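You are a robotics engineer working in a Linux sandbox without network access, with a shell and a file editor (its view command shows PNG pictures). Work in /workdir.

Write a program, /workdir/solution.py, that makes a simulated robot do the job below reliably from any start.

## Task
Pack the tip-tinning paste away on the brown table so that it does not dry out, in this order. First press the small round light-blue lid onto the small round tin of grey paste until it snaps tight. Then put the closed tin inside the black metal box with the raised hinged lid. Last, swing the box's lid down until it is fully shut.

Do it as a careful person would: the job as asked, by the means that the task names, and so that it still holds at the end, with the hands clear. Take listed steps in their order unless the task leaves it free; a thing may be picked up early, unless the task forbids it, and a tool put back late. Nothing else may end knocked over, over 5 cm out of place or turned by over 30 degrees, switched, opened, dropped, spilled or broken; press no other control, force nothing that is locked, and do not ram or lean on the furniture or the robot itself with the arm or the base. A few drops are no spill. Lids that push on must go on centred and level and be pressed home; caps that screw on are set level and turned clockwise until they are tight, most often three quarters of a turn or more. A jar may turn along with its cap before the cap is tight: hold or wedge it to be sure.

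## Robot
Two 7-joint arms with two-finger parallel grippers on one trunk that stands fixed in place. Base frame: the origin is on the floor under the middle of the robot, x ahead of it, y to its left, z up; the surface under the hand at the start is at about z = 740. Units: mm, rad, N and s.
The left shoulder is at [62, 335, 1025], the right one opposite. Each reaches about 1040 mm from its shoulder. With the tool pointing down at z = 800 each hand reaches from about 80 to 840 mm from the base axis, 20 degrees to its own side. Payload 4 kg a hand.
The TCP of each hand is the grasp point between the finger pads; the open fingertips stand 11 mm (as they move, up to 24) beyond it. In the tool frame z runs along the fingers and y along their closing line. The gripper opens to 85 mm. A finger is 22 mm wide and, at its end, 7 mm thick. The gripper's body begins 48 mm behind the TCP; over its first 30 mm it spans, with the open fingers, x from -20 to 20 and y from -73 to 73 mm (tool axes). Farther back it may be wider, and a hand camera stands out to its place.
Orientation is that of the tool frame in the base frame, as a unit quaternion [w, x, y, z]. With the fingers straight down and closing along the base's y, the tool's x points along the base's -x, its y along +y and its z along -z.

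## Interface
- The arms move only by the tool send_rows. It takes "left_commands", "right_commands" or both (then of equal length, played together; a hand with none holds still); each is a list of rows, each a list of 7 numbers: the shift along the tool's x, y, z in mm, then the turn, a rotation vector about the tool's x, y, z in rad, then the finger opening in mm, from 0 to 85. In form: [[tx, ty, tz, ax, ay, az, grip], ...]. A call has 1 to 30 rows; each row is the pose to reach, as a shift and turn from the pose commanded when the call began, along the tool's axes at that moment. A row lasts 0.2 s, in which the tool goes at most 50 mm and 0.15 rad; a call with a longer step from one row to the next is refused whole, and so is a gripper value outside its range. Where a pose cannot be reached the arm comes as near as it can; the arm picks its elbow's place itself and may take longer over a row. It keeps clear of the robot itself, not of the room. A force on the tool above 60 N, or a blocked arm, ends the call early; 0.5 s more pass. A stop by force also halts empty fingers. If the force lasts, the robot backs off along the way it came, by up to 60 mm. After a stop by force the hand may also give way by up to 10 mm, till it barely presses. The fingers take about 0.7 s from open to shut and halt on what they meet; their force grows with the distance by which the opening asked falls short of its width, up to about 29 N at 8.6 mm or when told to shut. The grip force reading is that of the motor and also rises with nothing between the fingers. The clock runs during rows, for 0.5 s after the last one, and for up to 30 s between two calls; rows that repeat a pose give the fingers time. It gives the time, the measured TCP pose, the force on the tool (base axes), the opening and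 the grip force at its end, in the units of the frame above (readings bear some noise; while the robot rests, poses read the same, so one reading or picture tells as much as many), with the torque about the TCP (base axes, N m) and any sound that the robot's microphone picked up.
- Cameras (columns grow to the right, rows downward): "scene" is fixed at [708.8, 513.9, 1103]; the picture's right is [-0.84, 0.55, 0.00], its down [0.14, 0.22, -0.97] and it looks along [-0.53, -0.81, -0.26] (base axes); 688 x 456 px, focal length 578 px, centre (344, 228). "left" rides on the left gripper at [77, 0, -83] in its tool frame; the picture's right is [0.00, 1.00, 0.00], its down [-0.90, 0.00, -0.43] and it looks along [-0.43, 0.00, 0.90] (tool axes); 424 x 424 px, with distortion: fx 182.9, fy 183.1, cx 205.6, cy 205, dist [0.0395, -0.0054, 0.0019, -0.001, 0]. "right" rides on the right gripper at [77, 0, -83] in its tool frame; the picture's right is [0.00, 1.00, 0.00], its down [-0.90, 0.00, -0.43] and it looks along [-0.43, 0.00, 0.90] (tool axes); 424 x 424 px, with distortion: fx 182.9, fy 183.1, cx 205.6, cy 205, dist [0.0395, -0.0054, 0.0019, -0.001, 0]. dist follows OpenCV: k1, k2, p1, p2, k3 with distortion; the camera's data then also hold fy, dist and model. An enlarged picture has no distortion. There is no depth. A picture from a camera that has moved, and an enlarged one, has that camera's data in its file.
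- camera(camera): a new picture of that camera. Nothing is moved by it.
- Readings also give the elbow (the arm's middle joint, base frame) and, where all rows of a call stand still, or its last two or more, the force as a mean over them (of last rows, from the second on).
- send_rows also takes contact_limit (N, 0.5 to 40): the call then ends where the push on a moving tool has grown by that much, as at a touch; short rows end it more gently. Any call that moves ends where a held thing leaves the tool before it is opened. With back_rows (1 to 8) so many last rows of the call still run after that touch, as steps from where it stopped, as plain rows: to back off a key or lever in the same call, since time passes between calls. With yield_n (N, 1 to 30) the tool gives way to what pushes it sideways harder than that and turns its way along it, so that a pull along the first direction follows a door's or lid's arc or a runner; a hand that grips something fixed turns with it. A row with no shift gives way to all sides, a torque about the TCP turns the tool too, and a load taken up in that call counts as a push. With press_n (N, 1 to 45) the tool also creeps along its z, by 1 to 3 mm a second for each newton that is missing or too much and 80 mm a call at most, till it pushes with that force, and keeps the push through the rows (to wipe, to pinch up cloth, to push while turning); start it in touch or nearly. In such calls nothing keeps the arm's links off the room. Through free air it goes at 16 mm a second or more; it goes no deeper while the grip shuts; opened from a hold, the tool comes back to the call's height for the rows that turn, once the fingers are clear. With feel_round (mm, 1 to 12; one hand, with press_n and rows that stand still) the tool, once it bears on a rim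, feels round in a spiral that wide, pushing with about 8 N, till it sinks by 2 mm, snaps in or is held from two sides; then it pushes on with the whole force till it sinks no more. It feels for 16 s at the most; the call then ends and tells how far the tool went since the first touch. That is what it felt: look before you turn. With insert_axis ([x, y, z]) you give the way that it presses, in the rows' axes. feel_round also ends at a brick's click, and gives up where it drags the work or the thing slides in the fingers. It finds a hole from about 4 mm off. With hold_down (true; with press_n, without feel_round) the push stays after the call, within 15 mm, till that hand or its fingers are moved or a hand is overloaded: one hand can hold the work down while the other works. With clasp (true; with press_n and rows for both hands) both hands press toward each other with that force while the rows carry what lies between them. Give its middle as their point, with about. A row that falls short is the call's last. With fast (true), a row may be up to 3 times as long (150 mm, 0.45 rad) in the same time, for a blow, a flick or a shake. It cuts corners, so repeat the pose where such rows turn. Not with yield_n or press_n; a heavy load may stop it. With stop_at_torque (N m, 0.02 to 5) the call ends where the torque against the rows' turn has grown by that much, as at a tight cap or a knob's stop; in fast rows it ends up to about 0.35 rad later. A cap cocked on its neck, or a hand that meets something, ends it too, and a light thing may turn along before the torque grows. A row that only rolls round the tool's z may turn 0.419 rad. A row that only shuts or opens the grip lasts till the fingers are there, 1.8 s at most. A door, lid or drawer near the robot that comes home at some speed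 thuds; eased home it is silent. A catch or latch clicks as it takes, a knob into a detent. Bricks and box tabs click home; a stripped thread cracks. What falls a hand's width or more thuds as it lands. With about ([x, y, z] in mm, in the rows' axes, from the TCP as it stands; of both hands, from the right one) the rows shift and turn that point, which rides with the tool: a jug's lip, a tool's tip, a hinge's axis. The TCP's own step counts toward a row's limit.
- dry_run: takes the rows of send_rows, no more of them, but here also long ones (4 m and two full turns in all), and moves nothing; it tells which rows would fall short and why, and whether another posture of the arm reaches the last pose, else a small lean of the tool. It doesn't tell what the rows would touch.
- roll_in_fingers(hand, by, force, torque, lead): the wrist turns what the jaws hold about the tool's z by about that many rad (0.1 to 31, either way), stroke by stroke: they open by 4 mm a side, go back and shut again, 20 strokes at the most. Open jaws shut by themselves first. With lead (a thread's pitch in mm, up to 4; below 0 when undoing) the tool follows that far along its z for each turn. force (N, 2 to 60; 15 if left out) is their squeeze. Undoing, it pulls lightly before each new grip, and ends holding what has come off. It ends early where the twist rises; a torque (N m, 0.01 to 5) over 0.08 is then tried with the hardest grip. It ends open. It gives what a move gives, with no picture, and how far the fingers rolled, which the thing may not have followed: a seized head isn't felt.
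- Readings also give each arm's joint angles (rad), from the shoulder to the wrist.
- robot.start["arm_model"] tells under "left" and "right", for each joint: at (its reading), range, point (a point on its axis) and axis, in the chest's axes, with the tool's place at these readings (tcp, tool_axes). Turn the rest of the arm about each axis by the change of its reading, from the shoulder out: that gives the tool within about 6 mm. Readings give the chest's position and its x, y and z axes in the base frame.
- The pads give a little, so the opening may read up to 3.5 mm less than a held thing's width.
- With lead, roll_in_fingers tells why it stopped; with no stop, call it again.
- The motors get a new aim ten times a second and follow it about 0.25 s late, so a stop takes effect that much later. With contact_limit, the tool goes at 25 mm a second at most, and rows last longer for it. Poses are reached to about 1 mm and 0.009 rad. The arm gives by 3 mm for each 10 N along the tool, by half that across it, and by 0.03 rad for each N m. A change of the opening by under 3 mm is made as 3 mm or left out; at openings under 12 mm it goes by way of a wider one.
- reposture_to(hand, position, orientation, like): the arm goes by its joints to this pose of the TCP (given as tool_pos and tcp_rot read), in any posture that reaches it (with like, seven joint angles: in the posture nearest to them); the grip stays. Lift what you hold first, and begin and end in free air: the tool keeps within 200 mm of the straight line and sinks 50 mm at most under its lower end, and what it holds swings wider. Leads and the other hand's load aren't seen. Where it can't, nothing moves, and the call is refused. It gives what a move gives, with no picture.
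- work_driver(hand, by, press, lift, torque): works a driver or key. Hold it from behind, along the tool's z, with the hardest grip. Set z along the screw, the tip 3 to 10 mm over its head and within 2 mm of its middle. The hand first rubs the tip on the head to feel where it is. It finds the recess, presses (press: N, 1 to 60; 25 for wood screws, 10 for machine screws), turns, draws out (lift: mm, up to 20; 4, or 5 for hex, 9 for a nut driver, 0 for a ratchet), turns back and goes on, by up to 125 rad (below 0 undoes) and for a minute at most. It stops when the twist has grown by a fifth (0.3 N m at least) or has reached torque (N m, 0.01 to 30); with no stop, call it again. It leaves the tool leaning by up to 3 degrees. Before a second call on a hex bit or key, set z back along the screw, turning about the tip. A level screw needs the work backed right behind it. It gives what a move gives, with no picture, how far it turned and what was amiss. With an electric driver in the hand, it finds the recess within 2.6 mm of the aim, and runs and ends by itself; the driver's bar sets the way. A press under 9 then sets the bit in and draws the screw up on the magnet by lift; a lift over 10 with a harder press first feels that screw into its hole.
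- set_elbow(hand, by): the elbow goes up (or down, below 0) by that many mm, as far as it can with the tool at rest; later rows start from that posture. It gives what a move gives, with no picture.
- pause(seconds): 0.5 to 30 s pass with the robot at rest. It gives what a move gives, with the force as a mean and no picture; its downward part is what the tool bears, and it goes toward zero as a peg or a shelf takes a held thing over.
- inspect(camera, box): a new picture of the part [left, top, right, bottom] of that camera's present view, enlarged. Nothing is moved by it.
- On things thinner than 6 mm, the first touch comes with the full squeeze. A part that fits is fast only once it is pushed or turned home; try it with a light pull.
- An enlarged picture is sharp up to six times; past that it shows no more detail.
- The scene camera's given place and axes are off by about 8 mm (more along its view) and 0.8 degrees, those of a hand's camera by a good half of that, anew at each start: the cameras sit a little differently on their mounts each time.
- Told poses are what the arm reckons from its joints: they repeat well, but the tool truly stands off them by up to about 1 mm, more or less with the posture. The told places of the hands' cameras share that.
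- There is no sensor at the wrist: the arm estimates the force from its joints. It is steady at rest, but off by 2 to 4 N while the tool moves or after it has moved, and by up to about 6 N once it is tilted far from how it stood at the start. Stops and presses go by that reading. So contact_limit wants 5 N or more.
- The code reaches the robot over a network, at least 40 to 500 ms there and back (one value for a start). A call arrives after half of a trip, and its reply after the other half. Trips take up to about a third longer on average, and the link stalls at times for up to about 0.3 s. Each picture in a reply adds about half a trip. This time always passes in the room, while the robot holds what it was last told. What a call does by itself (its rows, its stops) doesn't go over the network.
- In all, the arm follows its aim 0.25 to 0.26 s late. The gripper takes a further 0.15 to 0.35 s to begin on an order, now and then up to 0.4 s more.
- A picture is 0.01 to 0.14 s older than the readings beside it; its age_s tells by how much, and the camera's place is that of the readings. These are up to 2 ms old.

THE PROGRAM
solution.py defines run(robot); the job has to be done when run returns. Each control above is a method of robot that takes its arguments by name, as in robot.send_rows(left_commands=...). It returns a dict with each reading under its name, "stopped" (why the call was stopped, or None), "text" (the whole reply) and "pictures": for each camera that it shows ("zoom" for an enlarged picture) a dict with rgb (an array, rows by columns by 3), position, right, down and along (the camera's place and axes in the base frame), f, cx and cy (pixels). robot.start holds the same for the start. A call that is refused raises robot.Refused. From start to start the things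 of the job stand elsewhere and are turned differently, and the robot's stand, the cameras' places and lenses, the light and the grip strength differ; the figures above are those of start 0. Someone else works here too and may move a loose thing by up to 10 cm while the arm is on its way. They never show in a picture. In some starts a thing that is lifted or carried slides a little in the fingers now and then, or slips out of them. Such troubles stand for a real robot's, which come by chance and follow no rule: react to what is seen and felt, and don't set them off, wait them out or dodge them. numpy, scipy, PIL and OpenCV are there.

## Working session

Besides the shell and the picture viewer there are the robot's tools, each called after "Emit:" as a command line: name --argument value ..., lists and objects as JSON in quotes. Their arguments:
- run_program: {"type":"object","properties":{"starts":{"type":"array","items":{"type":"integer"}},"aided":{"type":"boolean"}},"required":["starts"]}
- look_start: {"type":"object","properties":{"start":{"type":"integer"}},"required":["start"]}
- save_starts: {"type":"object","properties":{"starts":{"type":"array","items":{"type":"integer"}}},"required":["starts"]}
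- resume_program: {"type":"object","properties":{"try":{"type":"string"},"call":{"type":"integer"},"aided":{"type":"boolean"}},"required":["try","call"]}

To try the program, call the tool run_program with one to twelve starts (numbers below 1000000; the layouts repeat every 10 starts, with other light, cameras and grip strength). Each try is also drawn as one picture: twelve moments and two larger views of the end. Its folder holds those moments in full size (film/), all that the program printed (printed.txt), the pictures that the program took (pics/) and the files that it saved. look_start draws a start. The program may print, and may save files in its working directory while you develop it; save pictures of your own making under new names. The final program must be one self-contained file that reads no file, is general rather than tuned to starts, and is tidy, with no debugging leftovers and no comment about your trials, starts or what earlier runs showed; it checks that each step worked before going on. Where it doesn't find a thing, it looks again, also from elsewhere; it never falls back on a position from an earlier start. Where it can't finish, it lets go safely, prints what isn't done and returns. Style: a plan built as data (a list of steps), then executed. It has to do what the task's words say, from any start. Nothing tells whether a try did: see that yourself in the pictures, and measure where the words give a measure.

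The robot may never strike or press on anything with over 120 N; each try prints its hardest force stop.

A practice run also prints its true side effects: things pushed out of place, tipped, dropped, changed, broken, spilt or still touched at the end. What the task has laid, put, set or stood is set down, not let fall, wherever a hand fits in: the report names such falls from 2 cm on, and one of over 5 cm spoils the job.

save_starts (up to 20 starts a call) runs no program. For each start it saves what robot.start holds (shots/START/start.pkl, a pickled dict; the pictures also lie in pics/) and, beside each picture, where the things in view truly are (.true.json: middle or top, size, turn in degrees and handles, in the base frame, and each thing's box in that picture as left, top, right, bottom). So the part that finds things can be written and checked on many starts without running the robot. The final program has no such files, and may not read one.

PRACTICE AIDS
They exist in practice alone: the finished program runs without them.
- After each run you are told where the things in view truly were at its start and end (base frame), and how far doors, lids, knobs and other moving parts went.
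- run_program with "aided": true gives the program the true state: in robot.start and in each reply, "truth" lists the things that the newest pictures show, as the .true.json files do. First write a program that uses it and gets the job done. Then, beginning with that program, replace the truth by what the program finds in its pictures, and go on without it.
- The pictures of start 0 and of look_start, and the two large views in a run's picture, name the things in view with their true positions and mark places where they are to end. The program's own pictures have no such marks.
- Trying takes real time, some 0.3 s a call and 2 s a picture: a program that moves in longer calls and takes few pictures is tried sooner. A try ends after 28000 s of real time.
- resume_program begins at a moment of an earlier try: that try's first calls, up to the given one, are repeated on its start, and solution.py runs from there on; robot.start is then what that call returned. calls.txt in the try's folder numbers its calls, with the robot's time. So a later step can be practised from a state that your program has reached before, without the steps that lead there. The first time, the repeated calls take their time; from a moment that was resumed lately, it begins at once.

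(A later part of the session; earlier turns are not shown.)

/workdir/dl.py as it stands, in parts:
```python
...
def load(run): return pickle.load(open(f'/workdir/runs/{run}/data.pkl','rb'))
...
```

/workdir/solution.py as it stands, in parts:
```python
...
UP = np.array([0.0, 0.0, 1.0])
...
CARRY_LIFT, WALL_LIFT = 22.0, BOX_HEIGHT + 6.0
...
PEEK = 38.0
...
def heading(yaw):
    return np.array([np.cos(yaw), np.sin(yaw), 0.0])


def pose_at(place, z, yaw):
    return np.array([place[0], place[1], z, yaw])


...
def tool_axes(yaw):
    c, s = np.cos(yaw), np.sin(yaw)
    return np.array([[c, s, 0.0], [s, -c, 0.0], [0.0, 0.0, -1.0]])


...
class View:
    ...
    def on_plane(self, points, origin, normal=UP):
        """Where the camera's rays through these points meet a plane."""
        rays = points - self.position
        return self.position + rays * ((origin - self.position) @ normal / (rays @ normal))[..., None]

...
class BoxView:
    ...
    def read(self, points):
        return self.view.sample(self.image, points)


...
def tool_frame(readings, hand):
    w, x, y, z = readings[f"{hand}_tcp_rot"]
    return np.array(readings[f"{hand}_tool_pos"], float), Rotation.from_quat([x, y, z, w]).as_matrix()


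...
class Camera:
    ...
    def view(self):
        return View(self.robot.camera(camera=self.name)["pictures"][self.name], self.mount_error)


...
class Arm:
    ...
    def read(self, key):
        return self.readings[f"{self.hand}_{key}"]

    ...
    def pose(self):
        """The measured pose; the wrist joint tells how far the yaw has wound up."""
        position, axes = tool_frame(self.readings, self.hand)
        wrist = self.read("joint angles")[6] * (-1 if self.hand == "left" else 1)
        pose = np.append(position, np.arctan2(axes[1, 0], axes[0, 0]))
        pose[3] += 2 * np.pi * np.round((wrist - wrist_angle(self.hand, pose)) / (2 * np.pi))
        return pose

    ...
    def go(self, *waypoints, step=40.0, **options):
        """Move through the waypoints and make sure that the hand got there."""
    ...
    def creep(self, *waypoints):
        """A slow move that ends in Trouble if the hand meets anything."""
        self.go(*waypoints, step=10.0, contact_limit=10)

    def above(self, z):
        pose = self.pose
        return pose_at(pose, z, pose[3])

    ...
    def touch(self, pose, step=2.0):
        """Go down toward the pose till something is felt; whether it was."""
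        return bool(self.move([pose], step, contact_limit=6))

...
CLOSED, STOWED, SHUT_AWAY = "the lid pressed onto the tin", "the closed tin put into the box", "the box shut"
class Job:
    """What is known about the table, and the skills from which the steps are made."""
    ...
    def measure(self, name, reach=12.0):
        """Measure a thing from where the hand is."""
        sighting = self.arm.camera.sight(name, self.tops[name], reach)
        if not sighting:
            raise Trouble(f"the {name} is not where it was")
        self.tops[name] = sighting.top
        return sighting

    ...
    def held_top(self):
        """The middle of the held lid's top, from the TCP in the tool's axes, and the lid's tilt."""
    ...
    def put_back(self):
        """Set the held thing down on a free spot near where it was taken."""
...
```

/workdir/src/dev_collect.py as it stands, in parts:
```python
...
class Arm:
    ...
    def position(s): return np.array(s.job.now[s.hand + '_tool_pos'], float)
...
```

View /workdir/runs/007_start21/film.png

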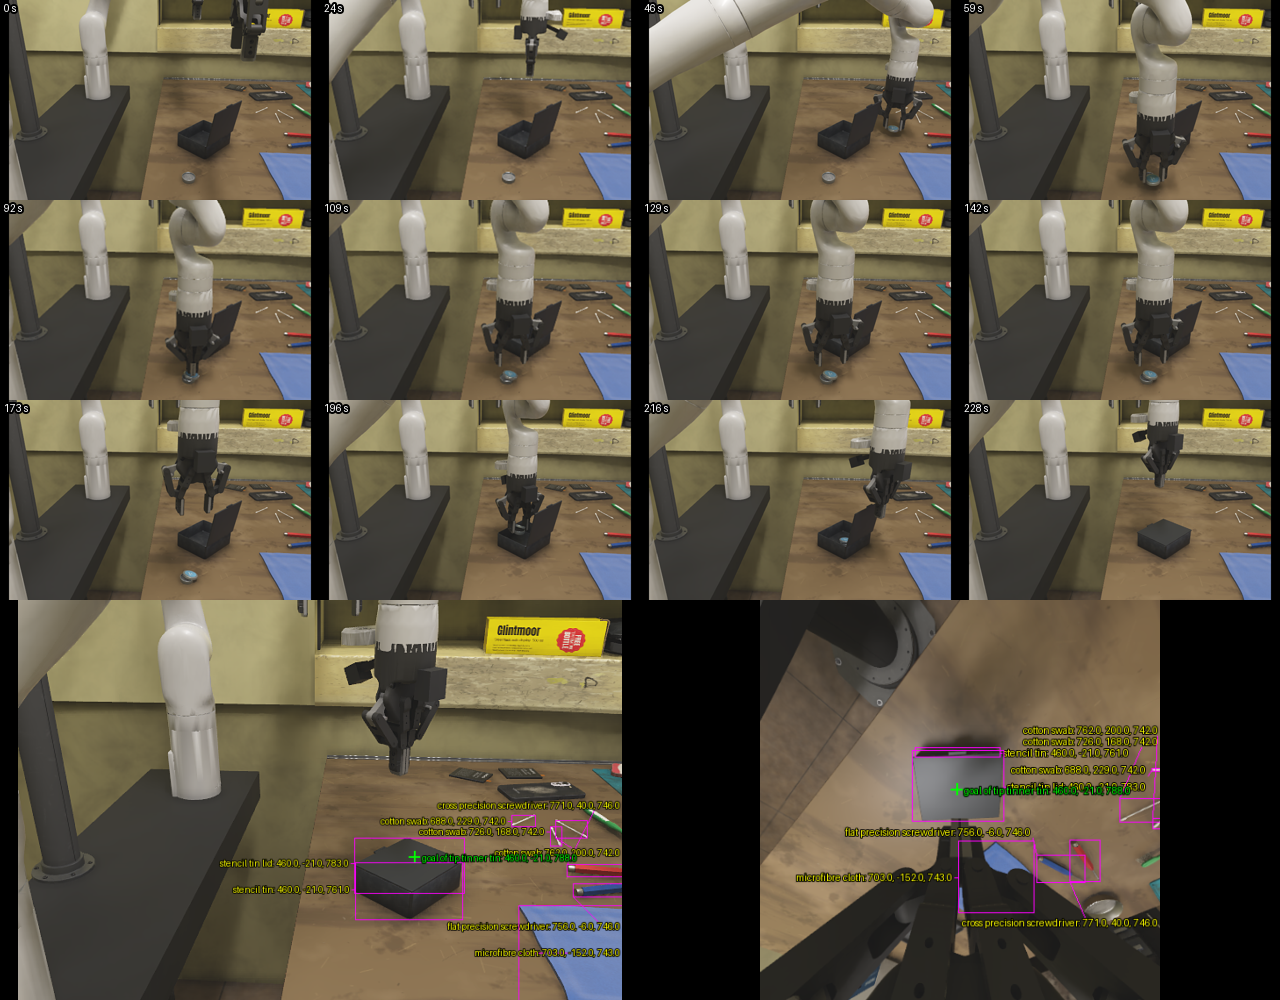

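```bash
cd /workdir && cat dl.py dev.py && python3 -c "
import json
for s in (1,11):
    d=json.load(open(f'shots/{s}/pics/000_right.true.json'))
    for t in (d if isinstance(d,list) else d.get('things',d)):
        if 'tinner' in str(t): print(s,t)
"; cat runs/007_start21/pics/057_zoom.json; cut -c1-200 runs/007_start20/log.txt
```

```text
import pickle,glob,numpy as np
from PIL import Image, ImageDraw
def load(run): return pickle.load(open(f'/workdir/runs/{run}/data.pkl','rb'))
RUNS=sorted(p.split('/')[-2] for p in glob.glob('/workdir/runs/00[56]*/data.pkl'))
def sheet(ims,labels,out,cols=4,size=None):
    ims=[Image.fromarray(np.asarray(i).astype(np.uint8)) for i in ims]
    if size: ims=[i.resize((size,int(size*i.height/i.width)),Image.LANCZOS) for i in ims]
    w=max(i.width for i in ims);h=max(i.height for i in ims)
    m=Image.new('RGB',(w*min(cols,len(ims)),h*((len(ims)+cols-1)//cols)));d=ImageDraw.Draw(m)
    for k,i in enumerate(ims):
        m.paste(i,(k%cols*w,k//cols*h)); d.text((k%cols*w+3,k//cols*h+3),labels[k],fill=(255,255,0))
    m.save('/workdir/v/'+out)
import glob
for f in sorted(glob.glob('/workdir/src/[a-f]_*.py')): exec(compile(open(f).read(),f,'exec'))
from dl import *
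import time,sys,json
def shot(s):
    st=pickle.load(open(f'/workdir/shots/{s}/start.pkl','rb')); T={}
    for c in ('scene','left','right'):
        j=json.load(open(f'/workdir/shots/{s}/pics/000_{c}.true.json'))
        for t in (j if isinstance(j,list) else [x for v in j.values() if isinstance(v,list) for x in v]):
            if isinstance(t,dict): T[t['name']]=t
    return st,T
1 {'name': 'tip tinner tin', 'centre': [413.0, -179.0, 745.0], 'size': [31.0, 31.0, 10.0], 'yaw': 61.0, 'tilt': 0, 'foot_top_z': [740.0, 749.0], 'box': [246, 115, 265, 135]}
1 {'name': 'tip tinner lid', 'centre': [480.0, 100.0, 743.0], 'size': [36.0, 35.0, 6.0], 'yaw': -90.0, 'tilt': 0, 'foot_top_z': [740.0, 746.0], 'box': [389, 153, 412, 172]}
11 {'name': 'tip tinner tin', 'centre': [413.0, -179.0, 745.0], 'size': [31.0, 31.0, 10.0], 'yaw': 61.0, 'tilt': 0, 'foot_top_z': [740.0, 749.0], 'box': [207, 89, 226, 111]}
11 {'name': 'tip tinner lid', 'centre': [480.0, 100.0, 743.0], 'size': [36.0, 35.0, 6.0], 'yaw': -90.0, 'tilt': 0, 'foot_top_z': [740.0, 746.0], 'box': [359, 130, 382, 151]}
{"position": [406.9, -133.9, 868.6], "right": [0.985, 0.1726, 0.0021], "down": [0.1547, -0.8881, 0.4327], "along": [0.0765, -0.4258, -0.9015], "f": 810.2, "cx": 192.3, "cy": 339.4, "age_s": 0.024}== find_lid_and_tin
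locate_box -> True Box(482.5,-148.7,202.5,99.9) doubt 5.8 merits [1.01, 1.01, 1.0, 0.11, -0.1] 
identify -> (lid, S([481.79, 48.87, 750.15] r13.5 seen 1.00 tilt 0.0)) [480.0, 48.0, 748.0]
identify -> (None, None) [406.0, 50.0, 748.0]
identify -> (tin, S([406.29, 55.53, 750.01] r15.1 seen 1.00 tilt 0.0)) [406.0, 56.0, 748.0]
== pick_up_lid
  r t=10.6 n=13  p=[329.9, -420.6, 1100.1] yaw=-109 F=[1.5, -0.5, 0.7] w=85.1 g=0.1 ely=-387.9  
choose [482.38, 51.16, 760.97, -2.71] room 35.984
  l t=13.3 n=9  p=[482.8, 51.3, 931.8] yaw=-155 F=[-1.0, -0.1, 0.9] w=85.1 g=0.1 ely=276.9  
  l t=14.9 n=1  p=[482.3, 50.8, 931.7] yaw=-155 F=[-1.1, 0.2, 1.0] w=50.4 g=0.1 ely=276.9  
  l t=15.9 n=1  p=[482.3, 50.8, 931.7] yaw=-155 F=[-1.2, 0.3, 1.2] w=50.4 g=0.1 ely=276.9  
sight -> S([479.25, 55.72, 746.04] r13.5 seen 1.00 tilt 0.0) lid
  l t=18.9 n=7  p=[482.2, 50.8, 932.1] yaw=-103 F=[-0.6, -0.3, 1.5] w=50.4 g=0.0 ely=253.2  
sight -> S([475.17, 52.54, 746.06] r13.5 seen 1.00 tilt 0.0) lid
  l t=21.6 n=7  p=[482.2, 51.0, 930.8] yaw=-52 F=[-1.4, -1.3, 0.9] w=50.4 g=0.0 ely=226.8  
sight -> S([475.28, 47.45, 745.97] r13.5 seen 1.00 tilt 0.0) lid
check_mount -> [480.52, 50.03, 746.0] [-5.14, -1.0, -0.51, 0.0, -0.0, -0.0]
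sight -> S([480.49, 50.0, 745.99] r13.5 seen 1.00 tilt 0.0) lid
locate_box -> True Box(484.9,-155.2,202.6,99.6) doubt 2.4 merits [0.8, 0.79, 0.79, 0.79, 0.76] 
choose [480.49, 50.0, 760.97, -2.71] room 33.979
  l t=28.7 n=14  p=[480.8, 49.9, 931.8] yaw=-155 F=[-1.1, -0.3, 1.1] w=50.4 g=0.2 ely=278.8  
  l t=34.6 n=13 {'contact_limit': 10} p=[480.9, 49.8, 804.6] yaw=-155 F=[-1.9, -0.8, 1.7] w=50.4 g=0.1 ely=253.1  
sight -> S([480.01, 49.3, 746.52] r13.5 seen 1.00 tilt 0.0) lid
locate_box -> True Box(479.0,-155.7,202.8,99.9) doubt 2.9 merits [0.78, 0.78, 0.76, 0.74, -0.56] 
  l t=39.8 n=5 {'contact_limit': 10} p=[479.6, 49.0, 774.9] yaw=-155 F=[-1.8, 0.6, 0.9] w=50.4 g=0.1 ely=244.1  
  l t=42.6 n=14 {'contact_limit': 6} p=[479.4, 49.7, 760.8] yaw=-155 F=[-2.8, 1.6, 2.2] w=50.4 g=0.1 ely=240.0  stopped in row 10 (left hand): the force on the tool changed by as much as was asked; th
  l t=43.7 n=1  p=[480.2, 48.9, 764.2] yaw=-155 F=[-2.7, 0.9, 0.1] w=50.4 g=0.1 ely=241.0  
sight -> S([479.78, 49.32, 746.55] r13.5 seen 1.00 tilt 0.0) lid
  l t=45.6 n=1  p=[480.4, 48.6, 765.2] yaw=-155 F=[-2.8, 1.4, 3.9] w=34.1 g=22.5 ely=244.0  
== bring_lid_to_tin
choose [440.42, 71.49, 787.2, -2.71] room 89.716
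  l t=47.8 n=6  p=[440.4, 71.1, 786.8] yaw=-155 F=[-1.2, -0.5, -0.6] w=34.1 g=22.4 ely=260.1  
locate_box -> True Box(479.0,-155.7,202.8,99.9) doubt 2.9 merits [0.71, 0.69, 0.69, 0.69, -0.74] 
sight -> S([403.58, 48.01, 750.1] r15.1 seen 1.00 tilt 0.0) tin
== seat_lid
  l t=52.0 n=3  p=[404.0, 47.8, 787.4] yaw=-155 F=[-1.0, -0.6, 1.4] w=34.1 g=23.1 ely=236.0  
held_top -> ([-0.43, -0.44, 19.72], 0.014) 
  l t=53.9 n=2 {'contact_limit': 10} p=[403.0, 48.4, 780.1] yaw=-155 F=[-1.7, -0.2, 1.2] w=34.1 g=23.1 ely=233.0  
  l t=57.1 n=11 {'contact_limit': 6} p=[403.4, 47.7, 773.6] yaw=-155 F=[-0.9, -1.4, 1.2] w=34.1 g=22.7 ely=230.0  stopped in row 11 (left hand): the force on the tool changed by as much as was asked; 
== snap_lid
  l t=59.1 n=6 {'press_n': 12} p=[403.7, 47.3, 773.3] yaw=-155 F=[-2.5, 0.3, 12.9] w=34.1 g=21.9 ely=230.0  
  l t=61.2 n=6 {'press_n': 17} p=[403.9, 47.1, 773.2] yaw=-155 F=[-3.0, 1.0, 16.9] w=34.1 g=23.1 ely=228.9  
  l t=63.2 n=6 {'press_n': 22} p=[403.6, 47.1, 772.4] yaw=-155 F=[-3.9, 1.9, 21.6] w=34.1 g=22.8 ely=229.0 snap 
  l t=65.2 n=1  p=[403.7, 47.2, 772.4] yaw=-155 F=[-1.2, -1.5, 0.4] w=46.0 g=0.1 ely=229.0 snap 
  l t=66.2 n=1  p=[403.1, 48.4, 794.6] yaw=-155 F=[-0.6, -0.9, -0.3] w=46.0 g=0.0 ely=243.0 snap 
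  l t=67.3 n=1  p=[403.9, 47.2, 805.1] yaw=-155 F=[-1.0, -0.3, 0.2] w=46.0 g=0.1 ely=243.9 snap 
  l t=69.0 n=4  p=[403.8, 46.3, 932.3] yaw=-155 F=[-1.2, -0.7, 0.4] w=46.0 g=0.0 ely=284.0 snap 
== find_closed_tin
locate_box -> True Box(484.3,-157.0,202.5,99.4) doubt 2.4 merits [0.9, 0.9, 0.9, 0.89, -1.03] 
identify -> (lid, S([402.47, 44.57, 759.34] r13.5 seen 1.00 tilt 1.2)) [404.0, 56.0, 747.83]
== pick_up_tin
  l t=77.0 n=20  p=[365.5, 180.0, 1021.1] yaw=-16 F=[-1.4, -1.3, -0.1] w=46.0 g=0.1 ely=322.1 snap 
  l t=81.3 n=17  p=[330.0, 300.2, 1100.4] yaw=109 F=[-0.9, -1.7, 0.9] w=46.0 g=0.1 ely=338.9 snap 
  l t=82.7 n=1  p=[330.0, 299.9, 1100.2] yaw=109 F=[-1.2, -1.8, 1.0] w=85.1 g=0.1 ely=338.9 snap 
choose [484.28, -157.0, 767.57, -2.09] room 6.632
choose [405.13, 59.19, 760.8, -1.31] room 83.752
  r t=86.6 n=14  p=[401.9, 59.6, 931.4] yaw=-75 F=[0.2, 0.0, -0.7] w=85.1 g=0.2 ely=-110.1  
  r t=87.7 n=1  p=[405.7, 58.9, 931.8] yaw=-75 F=[0.5, 0.1, -0.9] w=85.1 g=0.0 ely=-109.8  
  r t=89.3 n=1  p=[405.4, 58.9, 932.1] yaw=-75 F=[0.5, 0.1, -1.0] w=50.4 g=0.1 ely=-109.8  
  r t=90.3 n=1  p=[405.4, 58.9, 932.1] yaw=-75 F=[0.5, 0.2, -1.0] w=50.4 g=0.1 ely=-109.8  
sight -> S([403.68, 50.2, 752.03] r13.5 seen 1.00 tilt 0.0) lid
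  r t=93.1 n=7  p=[405.3, 59.1, 932.2] yaw=-23 F=[0.6, 0.2, 0.6] w=50.4 g=0.0 ely=-135.2  
sight -> S([401.88, 48.41, 751.94] r13.5 seen 1.00 tilt 0.0) lid
  r t=95.8 n=7  p=[405.6, 58.8, 932.6] yaw=28 F=[0.8, -0.4, 0.5] w=50.4 g=0.0 ely=-158.0  
sight -> S([402.1, 46.01, 751.51] r13.5 seen 1.00 tilt 0.0) lid
check_mount -> [404.52, 47.46, 752.53] [-0.14, -2.08, -1.84, 0.0, -0.0, 0.0]
sight -> S([404.56, 47.41, 752.18] r13.5 seen 1.00 tilt 0.0) lid
locate_box -> True Box(483.0,-158.3,202.7,99.8) doubt 2.5 merits [0.69, 0.69, 0.69, 0.68, -0.57] 
choose [404.56, 47.41, 760.8, -1.31] room 78.059
  r t=102.8 n=14  p=[404.7, 47.1, 931.4] yaw=-75 F=[0.4, 0.4, -0.1] w=50.4 g=0.1 ely=-118.1  
  r t=108.8 n=13 {'contact_limit': 10} p=[404.4, 47.2, 804.7] yaw=-75 F=[0.8, 0.7, 1.0] w=50.4 g=0.1 ely=-74.1  
sight -> S([405.02, 47.36, 752.86] r13.5 seen 1.00 tilt 0.0) lid
locate_box -> True Box(483.0,-158.3,202.7,99.8) doubt 2.5 merits [0.25, 0.25, 0.25, -0.41, -0.51] 
  r t=113.8 n=5 {'contact_limit': 10} p=[405.1, 47.1, 773.9] yaw=-75 F=[1.5, 0.7, 0.7] w=50.4 g=0.1 ely=-63.1  
  r t=116.4 n=14 {'contact_limit': 6} p=[405.5, 47.2, 760.8] yaw=-75 F=[0.8, -0.1, 1.8] w=50.4 g=0.1 ely=-58.1  stopped in row 9 (right hand): the force on the tool changed by as much as was asked; th
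  r t=117.4 n=1  p=[404.3, 47.9, 764.5] yaw=-75 F=[0.5, 0.1, 0.0] w=50.4 g=0.1 ely=-57.2  
sight -> S([405.23, 47.58, 752.95] r13.5 seen 1.00 tilt 0.0) lid
  r t=119.6 n=1  p=[404.4, 47.6, 764.2] yaw=-75 F=[0.6, 0.3, 0.1] w=35.6 g=23.0 ely=-57.0  
== set_tin_into_box
choose [483.05, -158.26, 767.57, -2.09] room 7.002
  r t=122.9 n=11  p=[426.9, -81.8, 812.6] yaw=-101 F=[1.1, 0.9, -1.2] w=35.6 g=23.1 ely=-121.0  
locate_box -> True Box(485.8,-155.9,202.7,99.7) doubt 1.9 merits [0.5, 0.5, 0.5, 0.5, 0.44] 
  r t=127.1 n=5  p=[483.9, -158.0, 812.8] yaw=-120 F=[0.1, -0.4, -1.0] w=35.6 g=23.0 ely=-141.0  
locate_box -> True Box(484.0,-154.4,202.5,99.6) doubt 1.8 merits [0.69, 0.68, 0.67, 0.65, 0.65] 
  r t=131.6 n=4 {'contact_limit': 10} p=[484.2, -158.1, 779.0] yaw=-120 F=[1.4, 0.9, 1.0] w=35.6 g=22.9 ely=-134.0  
  r t=134.2 n=9 {'contact_limit': 6} p=[484.4, -158.0, 768.4] yaw=-120 F=[1.0, 1.7, 1.2] w=35.6 g=23.1 ely=-132.0  stopped in row 9 (right hand): the force on the tool changed by as much as was asked;
  r t=135.6 n=1  p=[484.5, -158.0, 768.3] yaw=-120 F=[1.3, 1.8, 0.6] w=46.4 g=0.1 ely=-132.0  
  r t=137.6 n=5  p=[484.0, -158.3, 931.9] yaw=-120 F=[0.6, 1.5, 0.9] w=46.4 g=0.0 ely=-171.9  
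== check_tin_in_box
locate_box -> True Box(483.6,-154.7,202.4,99.7) doubt 1.9 merits [0.98, 0.98, 0.97, 0.97, 0.94] 
sight -> S([484.94, -157.85, 756.62] r13.5 seen 1.00 tilt 0.0) lid
== swing_flap
locate_box -> True Box(483.6,-154.6,202.4,99.7) doubt 1.9 merits [0.95, 0.94, 0.94, 0.71, 0.7] 
  r t=145.2 n=1  p=[484.0, -158.3, 931.7] yaw=-120 F=[0.6, 1.5, 0.9] w=0.0 g=18.1 ely=-171.9  
choose [573.33, -117.59, 887.88, 0.35] room inf
  r t=150.1 n=20  p=[572.9, -117.1, 931.7] yaw=20 F=[0.0, 0.3, 0.7] w=0.0 g=17.9 ely=-225.0  
locate_box -> True Box(480.0,-156.0,202.2,100.0) doubt 2.1 merits [0.79, 0.79, 0.78, 0.78, -0.7] 
  r t=155.0 n=5 {'contact_limit': 10} p=[573.4, -117.2, 887.6] yaw=20 F=[0.9, 0.5, 0.7] w=0.0 g=18.0 ely=-220.1  
locate_box -> True Box(479.3,-156.3,202.9,99.8) doubt 2.2 merits [0.73, 0.7, 0.7, 0.7, -0.49] 
  r t=162.4 n=20  p=[463.7, -162.8, 823.6] yaw=20 F=[0.5, -0.7, 1.1] w=0.0 g=18.7 ely=-235.1  
  r t=163.5 n=1  p=[462.0, -163.0, 819.9] yaw=20 F=[0.2, -0.2, 1.3] w=0.0 g=18.2 ely=-234.0  
== latch_flap
locate_box -> True Box(480.9,-155.2,203.1,6.9) doubt 1.8 merits [0.98, 0.98, 0.98, 0.97, -0.12] 
  r t=167.5 n=1 {'contact_limit': 10} p=[453.7, -166.5, 819.1] yaw=20 F=[1.3, -0.5, 1.5] w=0.0 g=19.0 ely=-237.0  
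  r t=169.7 n=8 {'contact_limit': 6} p=[454.1, -166.3, 812.5] yaw=20 F=[0.8, 0.3, 3.3] w=0.0 g=12.8 ely=-233.0  stopped in row 7 (right hand): the force on the tool changed by as much as was asked; th
  r t=171.8 n=6 {'press_n': 6} p=[453.8, -166.6, 812.0] yaw=20 F=[0.0, 0.1, 6.8] w=0.0 g=13.4 ely=-233.0  
  r t=173.8 n=6 {'press_n': 9} p=[453.8, -166.6, 811.6] yaw=20 F=[-0.6, -0.3, 8.9] w=0.0 g=12.9 ely=-233.0  
  r t=175.9 n=6 {'press_n': 13} p=[454.0, -166.7, 809.8] yaw=20 F=[-1.2, -0.7, 11.2] w=0.0 g=13.4 ely=-232.2  
  r t=177.9 n=6 {'press_n': 18} p=[453.9, -166.6, 808.7] yaw=20 F=[-2.6, -1.1, 16.7] w=0.0 g=13.0 ely=-232.1 click 
  r t=179.8 n=4  p=[453.3, -167.6, 924.8] yaw=20 F=[0.5, 0.5, -0.3] w=0.0 g=18.4 ely=-264.0 click 
  r t=180.8 n=1  p=[454.0, -165.7, 932.0] yaw=20 F=[0.6, 1.0, 0.3] w=0.0 g=18.5 ely=-264.0 click 
```

```bash
cd /workdir && python3 -c "
from PIL import Image
fs=['034_zoom','055_right','057_zoom','059_zoom','074_zoom','093_zoom']
W=Image.new('RGB',(3*424,2*424))
for i,f in enumerate(fs):
    W.paste(Image.open(f'runs/007_start21/pics/{f}.png').convert('RGB').resize((424,424)),((i%3)*424,(i//3)*424))
W.save('v/a.png')"
```

```text
(no output)
```

View /workdir/v/a.png

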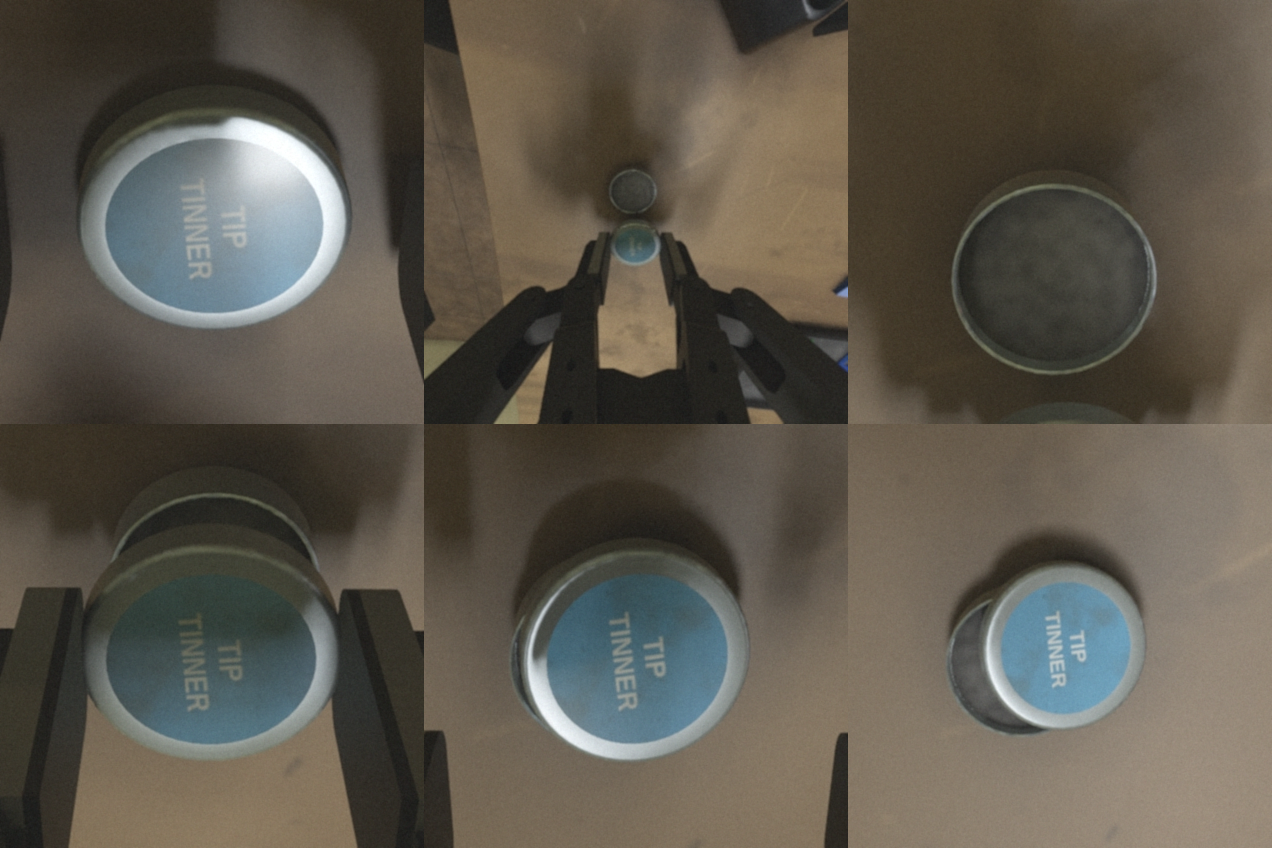

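```bash
cd /workdir && cat mk.sh && mkdir -p exp && cat > exp/map.py <<'EOF'
import json as _json
def _map(job):
    arm = job.arm
    yaw, height = arm.pose[3], job.table + job.hang + CARRY_LIFT
    grip_z = job.table + job.hang
    out = []
    offs = [(0,0),(1,0),(-1,0),(0,1),(0,-1),(1.2,1.2),(-1.2,-1.2),(1.2,-1.2),(-1.2,1.2),(2,0),(-2,0),(0,2),(0,-2),(0,0),(2.8,0),(-2.8,0),(0,2.8),(0,-2.8)]
    for k, (dx, dy) in enumerate(offs):
        if k:
            arm.go(arm.above(height), pose_at(job.tops["tin"] - PEEK * heading(yaw), height, yaw), step=15)
        s = job.measure("tin")
        tin = s.view.on_plane(s.top, UP * (_LID[-1] + 3.5))
        arm.go(pose_at(tin, height, yaw), step=15)
        if k % 6 == 0:
            offset, tilt = job.held_top()
        goal = tin + UP * 6 - tool_axes(yaw) @ (offset - (dx, dy, 0))
        arm.creep(pose_at(goal, grip_z + 13, yaw))
        pre = tool_frame(job.readings, arm.hand)
        felt = arm.touch(pose_at(goal, grip_z + 3, yaw), step=1.0)
        p, ax = tool_frame(job.readings, arm.hand)
        out.append(dict(k=k, d=[dx, dy], top=s.top.tolist(), cam=s.view.position.tolist(), offset=offset.tolist(), tilt=float(tilt), pre=pre[0].tolist(), preax=pre[1].tolist(),
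                        p=p.tolist(), ax=ax.tolist(), grip_z=float(grip_z), lid_z=float(_LID[-1]), yaw=float(yaw), F=list(arm.read('ft_force')), felt=felt, snd=arm.sounds.strip()))
        _json.dump(out, open('map.json', 'w'))
    arm.go(arm.above(height))
    job.put_back()
    job.done.add(CLOSED)
_LID = []
_meas = Job.measure
def _m(self, name, reach=12.0):
    s = _meas(self, name, reach)
    if name == 'lid': _LID.append(s.top[2])
    return s
Job.measure = _m
PLAN = [(CLOSED, PLAN[0][1][:3] + [_map])]
MOST_SETBACKS = 3
EOF
sh mk.sh dev exp/map.py && python3 -m py_compile solution.py
```

```text
cd /workdir; cat src/[a-i]_*.py > solution.py; if [ "$1" != final ]; then cat src/z_log.py >> solution.py; fi; if [ -n "$2" ]; then cat $2 >> solution.py; fi; python3 -m pyflakes solution.py 2>/dev/null; python3 -c "import ast;ast.parse(open('solution.py').read())"; wc -l solution.py
1296 solution.py
```

Emit:
run_program --starts '[21,22,23,24,25,26]'

```text
start 21: the program ran to its end; ended at 160 s after 184 calls; force stops 0; side effects: none; picture: runs/008_start21/film.png
truly, at the start (base frame, mm): tip tinner tin middle [413.0, -179.0, 745.0], turned 61.0 degrees; stencil tin middle [460.0, -21.0, 761.0], turned -132.0 degrees; stencil tin lid middle [505.0, -61.0, 831.0], turned to 100.0 degrees (shut 0.0, open 110.0); tip tinner lid middle [480.0, 100.0, 743.0], turned -90.0 degrees; phone mainboard middle [635.0, -366.0, 746.0], turned -89.0 degrees; board tray middle [665.0, -365.0, 747.0], turned -88.0 degrees; microfibre cloth middle [703.0, -152.0, 743.0], its own corners [[605.0, -59.0, 743.0], [609.0, -245.0, 743.0], [795.0, -242.0, 743.0], [791.0, -57.0, 743.0]], 100% lying open; phone mainboard middle [700.0, -364.0, 746.0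], turned -86.0 degrees; cotton swab middle [688.0, 229.0, 742.0], turned -138.0 degrees; cotton swab middle [726.0, 168.0, 742.0], turned -96.0 degrees
truly, at the end (base frame, mm): tip tinner tin middle [413.0, -179.0, 745.0], turned 61.0 degrees; stencil tin middle [398.0, 10.0, 761.0], turned -126.0 degrees; stencil tin lid middle [447.0, -26.0, 831.0], turned to 100.8 degrees (shut 0.0, open 110.0); tip tinner lid middle [480.0, 100.0, 743.0], turned -90.0 degrees; cotton swab middle [688.0, 229.0, 742.0], turned -138.0 degrees; cotton swab middle [726.0, 168.0, 742.0], turned -96.0 degrees; cross precision screwdriver middle [771.0, 40.0, 746.0], turned -6.0 degrees; flat precision screwdriver middle [756.0, -6.0, 746.0], turned 14.0 degrees; cotton swab middle [762.0, 200.0, 742.0], turned -66.0 degrees; microfibre cloth middle [703.0, -152.0, 743.0], its own corners [[605.0, -59.0, 743.0], [609.0, -245.0, 743.0], [795.0, -242.0, 743.0], [791.0, -57.0, 743.0]], 100% lying open; toothbrush middle [830.0, 200.0, 748.0], turned -82.0 degrees; mobile phone middle [760.0, 370.0, 746.0], turned -78.0 degrees; higher capacity phone battery middle [638.0, 470.0, 742.0], turned -121.0 degrees
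truly, parts that move: stencil tin lid turns from 0 (shut) to 110 (open) degrees: 100 at the start, 100 to 100.8 on the way, 100.8 at the end
setback: the box has been moved
setback: the tin is not where it was
setback: the tin is not where it was
NOT done: the lid pressed onto the tin

start 22: the program ran to its end; ended at 136 s after 136 calls; force stops 0; side effects: none; picture: runs/008_start22/film.png
truly, at the start (base frame, mm): tip tinner tin middle [341.0, 73.0, 745.0], turned -79.0 degrees; stencil tin middle [373.0, -258.0, 761.0], turned 138.0 degrees; stencil tin lid middle [332.0, -303.0, 831.0], turned to 100.0 degrees (shut 0.0, open 110.0); tip tinner lid middle [480.0, 100.0, 743.0], turned -90.0 degrees; flat precision screwdriver middle [756.0, -6.0, 746.0], turned 14.0 degrees; microfibre cloth middle [703.0, -152.0, 743.0], its own corners [[605.0, -59.0, 743.0], [609.0, -245.0, 743.0], [795.0, -242.0, 743.0], [791.0, -57.0, 743.0]], 100% lying open; cross precision screwdriver middle [771.0, 40.0, 746.0], turned -6.0 degrees; cleaner lid middle [759.0, -640.0, 856.0], turned to -0.0 degrees (shut 0.0, open 105.0); phone mainboard middle [635.0, -366.0, 746.0], turned -89.0 degrees; cotton swab middle [726.0, 168.0, 742.0], turned -96.0 degrees; cleaner start button middle [692.0, -701.0, 780.0], slid to -0.0 (shut 0.0, open 2.0)
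truly, at the end (base frame, mm): tip tinner tin middle [342.0, 75.0, 745.0], turned -84.0 degrees; stencil tin middle [373.0, -258.0, 761.0], turned 138.0 degrees; stencil tin lid middle [332.0, -303.0, 831.0], turned to 100.0 degrees (shut 0.0, open 110.0); tip tinner lid middle [354.0, 86.0, 749.0], turned -83.0 degrees; flat precision screwdriver middle [756.0, -6.0, 746.0], turned 14.0 degrees; cross precision screwdriver middle [771.0, 40.0, 746.0], turned -6.0 degrees
truly, parts that move: stencil tin lid turns from 0 (shut) to 110 (open) degrees: 100 at the start, 100 to 100 on the way, 100 at the end; cleaner lid turns from 0 (shut) to 105 (open) degrees: -0 at the start, -0 to -0 on the way, -0 at the end; cleaner start button slides from 0 (shut) to 2 (open) mm: -0 at the start, -0 to -0 on the way, -0 at the end
setback: the left arm stopped in row 3 (left hand): the held thing left the tool; the commanded pose is now the 
setback: the lid is not where it was
setback: the lid is not where it was
NOT done: the lid pressed onto the tin

start 23: the program ran to its end; ended at 237 s after 140 calls; force stops 0; side effects: none; picture: runs/008_start23/film.png
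truly, at the start (base frame, mm): tip tinner tin middle [413.0, 98.0, 745.0], turned -115.0 degrees; stencil tin middle [513.0, 25.0, 761.0], turned -172.0 degrees; stencil tin lid middle [521.0, -35.0, 831.0], turned to 100.0 degrees (shut 0.0, open 110.0); phone mainboard middle [635.0, -316.0, 746.0], turned -89.0 degrees; microfibre cloth middle [703.0, -102.0, 743.0], its own corners [[605.0, -9.0, 743.0], [609.0, -195.0, 743.0], [795.0, -192.0, 743.0], [791.0, -7.0, 743.0]], 100% lying open; board tray middle [665.0, -315.0, 747.0], turned -88.0 degrees; phone mainboard middle [700.0, -314.0, 746.0], turned -86.0 degrees; tip tinner lid middle [480.0, 150.0, 743.0], turned -90.0 degrees; flat precision screwdriver middle [756.0, 44.0, 746.0], turned 14.0 degrees; cross precision screwdriver middle [771.0, 90.0, 746.0], turned -6.0 degrees
truly, at the end (base frame, mm): tip tinner tin middle [408.0, 105.0, 745.0], turned -117.0 degrees; stencil tin middle [513.0, 25.0, 761.0], turned -172.0 degrees; stencil tin lid middle [521.0, -35.0, 831.0], turned to 100.0 degrees (shut 0.0, open 110.0); tip tinner lid middle [481.0, 150.0, 743.0], turned -20.0 degrees; cross precision screwdriver middle [771.0, 90.0, 746.0], turned -6.0 degrees; flat precision screwdriver middle [756.0, 44.0, 746.0], turned 14.0 degrees; microfibre cloth middle [703.0, -102.0, 743.0], its own corners [[605.0, -9.0, 743.0], [609.0, -195.0, 743.0], [795.0, -192.0, 743.0], [791.0, -7.0, 743.0]], 100% lying open; toothbrush middle [830.0, 250.0, 748.0], turned -82.0 degrees; mobile phone middle [760.0, 420.0, 746.0], turned -78.0 degrees; higher capacity phone battery middle [638.0, 520.0, 742.0], turned -121.0 degrees
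truly, parts that move: stencil tin lid turns from 0 (shut) to 110 (open) degrees: 100 at the start, 100 to 100 on the way, 100 at the end
done: the lid pressed onto the tin

start 24: the program ran to its end; ended at 165 s after 148 calls; force stops 0; side effects: none; picture: runs/008_start24/film.png
truly, at the start (base frame, mm): tip tinner tin middle [527.0, 0.0, 745.0], turned -115.0 degrees; stencil tin middle [512.0, -300.0, 761.0], turned -138.0 degrees; stencil tin lid middle [553.0, -345.0, 831.0], turned to 100.0 degrees (shut 0.0, open 110.0); tip tinner lid middle [530.0, 150.0, 743.0], turned -90.0 degrees; microfibre cloth middle [753.0, -102.0, 743.0], its own corners [[655.0, -9.0, 743.0], [659.0, -195.0, 743.0], [845.0, -192.0, 743.0], [841.0, -7.0, 743.0]], 100% lying open; flat precision screwdriver middle [806.0, 44.0, 746.0], turned 14.0 degrees; cross precision screwdriver middle [821.0, 90.0, 746.0], turned -6.0 degrees; phone mainboard middle [685.0, -316.0, 746.0], turned -89.0 degrees
truly, at the end (base frame, mm): tip tinner tin middle [530.0, 4.0, 745.0], turned -111.0 degrees; stencil tin middle [512.0, -300.0, 761.0], turned -138.0 degrees; stencil tin lid middle [553.0, -345.0, 831.0], turned to 100.0 degrees (shut 0.0, open 110.0); tip tinner lid middle [530.0, 150.0, 743.0], turned -90.0 degrees; cross precision screwdriver middle [821.0, 90.0, 746.0], turned -6.0 degrees; flat precision screwdriver middle [806.0, 44.0, 746.0], turned 14.0 degrees; microfibre cloth middle [753.0, -102.0, 743.0], its own corners [[655.0, -9.0, 743.0], [659.0, -195.0, 743.0], [845.0, -192.0, 743.0], [841.0, -7.0, 743.0]], 100% lying open; toothbrush middle [880.0, 250.0, 748.0], turned -82.0 degrees; mobile phone middle [810.0, 420.0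, 746.0], turned -78.0 degrees; higher capacity phone battery middle [688.0, 520.0, 742.0], turned -121.0 degrees
truly, parts that move: stencil tin lid turns from 0 (shut) to 110 (open) degrees: 100 at the start, 100 to 100 on the way, 100 at the end
done: the lid pressed onto the tin

start 25: the program ran to its end; ended at 198 s after 141 calls; force stops 0; side effects: none; picture: runs/008_start25/film.png
truly, at the start (base frame, mm): tip tinner tin middle [483.0, -93.0, 745.0], turned 175.0 degrees; stencil tin middle [393.0, -284.0, 761.0], turned 154.0 degrees; stencil tin lid middle [367.0, -338.0, 831.0], turned to 100.0 degrees (shut 0.0, open 110.0); tip tinner lid middle [480.0, 50.0, 743.0], turned -90.0 degrees; phone mainboard middle [635.0, -416.0, 746.0], turned -89.0 degrees; board tray middle [665.0, -415.0, 747.0], turned -88.0 degrees
truly, at the end (base frame, mm): tip tinner tin middle [484.0, -98.0, 745.0], turned 169.0 degrees; stencil tin middle [393.0, -284.0, 761.0], turned 154.0 degrees; stencil tin lid middle [367.0, -338.0, 831.0], turned to 100.0 degrees (shut 0.0, open 110.0); tip tinner lid middle [478.0, 51.0, 743.0], turned -90.0 degrees; cotton swab middle [688.0, 180.0, 742.0], turned -138.0 degrees; cotton swab middle [726.0, 118.0, 742.0], turned -96.0 degrees; cross precision screwdriver middle [771.0, -10.0, 746.0], turned -6.0 degrees; flat precision screwdriver middle [756.0, -56.0, 746.0], turned 14.0 degrees; cotton swab middle [761.0, 150.0, 742.0], turned -66.0 degrees; microfibre cloth middle [703.0, -202.0, 743.0], its own corners [[605.0, -109.0, 743.0], [609.0, -295.0, 743.0], [795.0, -292.0, 743.0], [791.0, -106.0, 743.0]], 100% lying open; toothbrush middle [830.0, 150.0, 748.0], turned -82.0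 degrees; mobile phone middle [760.0, 320.0, 746.0], turned -78.0 degrees; higher capacity phone battery middle [638.0, 420.0, 742.0], turned -121.0 degrees
truly, parts that move: stencil tin lid turns from 0 (shut) to 110 (open) degrees: 100 at the start, 100 to 100 on the way, 100 at the end
done: the lid pressed onto the tin

start 26: the program ran to its end; ended at 220 s after 173 calls; force stops 0; side effects: none; picture: runs/008_start26/film.png
truly, at the start (base frame, mm): tip tinner tin middle [335.0, -66.0, 745.0], turned -53.0 degrees; stencil tin middle [379.0, -241.0, 761.0], turned -125.0 degrees; stencil tin lid middle [428.0, -276.0, 831.0], turned to 100.0 degrees (shut 0.0, open 110.0); tip tinner lid middle [480.0, 50.0, 743.0], turned -90.0 degrees; flat precision screwdriver middle [756.0, -56.0, 746.0], turned 14.0 degrees; cross precision screwdriver middle [771.0, -10.0, 746.0], turned -6.0 degrees; cotton swab middle [726.0, 118.0, 742.0], turned -96.0 degrees; cotton swab middle [688.0, 179.0, 742.0], turned -138.0 degrees; phone mainboard middle [635.0, -416.0, 746.0], turned -89.0 degrees; cotton swab middle [762.0, 150.0, 742.0], turned -66.0 degrees; microfibre cloth middle [703.0, -202.0, 743.0], its own corners [[605.0, -109.0, 743.0], [609.0, -295.0, 743.0], [795.0, -292.0, 743.0], [791.0, -107.0, 743.0]], 100% lying open; board tray middle [665.0, -415.0, 747.0], turned -88.0 degrees
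truly, at the end (base frame, mm): tip tinner tin middle [334.0, -63.0, 745.0], turned -57.0 degrees; stencil tin middle [379.0, -241.0, 761.0], turned -125.0 degrees; stencil tin lid middle [428.0, -276.0, 831.0], turned to 100.0 degrees (shut 0.0, open 110.0); tip tinner lid middle [386.0, -35.0, 743.0], turned -92.0 degrees; flat precision screwdriver middle [756.0, -56.0, 746.0], turned 14.0 degrees; microfibre cloth middle [703.0, -202.0, 743.0], its own corners [[605.0, -109.0, 743.0], [609.0, -295.0, 743.0], [795.0, -292.0, 743.0], [791.0, -107.0, 743.0]], 100% lying open; cotton swab middle [688.0, 179.0, 742.0], turned -138.0 degrees
truly, parts that move: stencil tin lid turns from 0 (shut) to 110 (open) degrees: 100 at the start, 100 to 100 on the way, 100 at the end
setback: the left arm stopped in row 10 (left hand): the held thing left the tool; the commanded pose is now the
done: the lid pressed onto the tin
```

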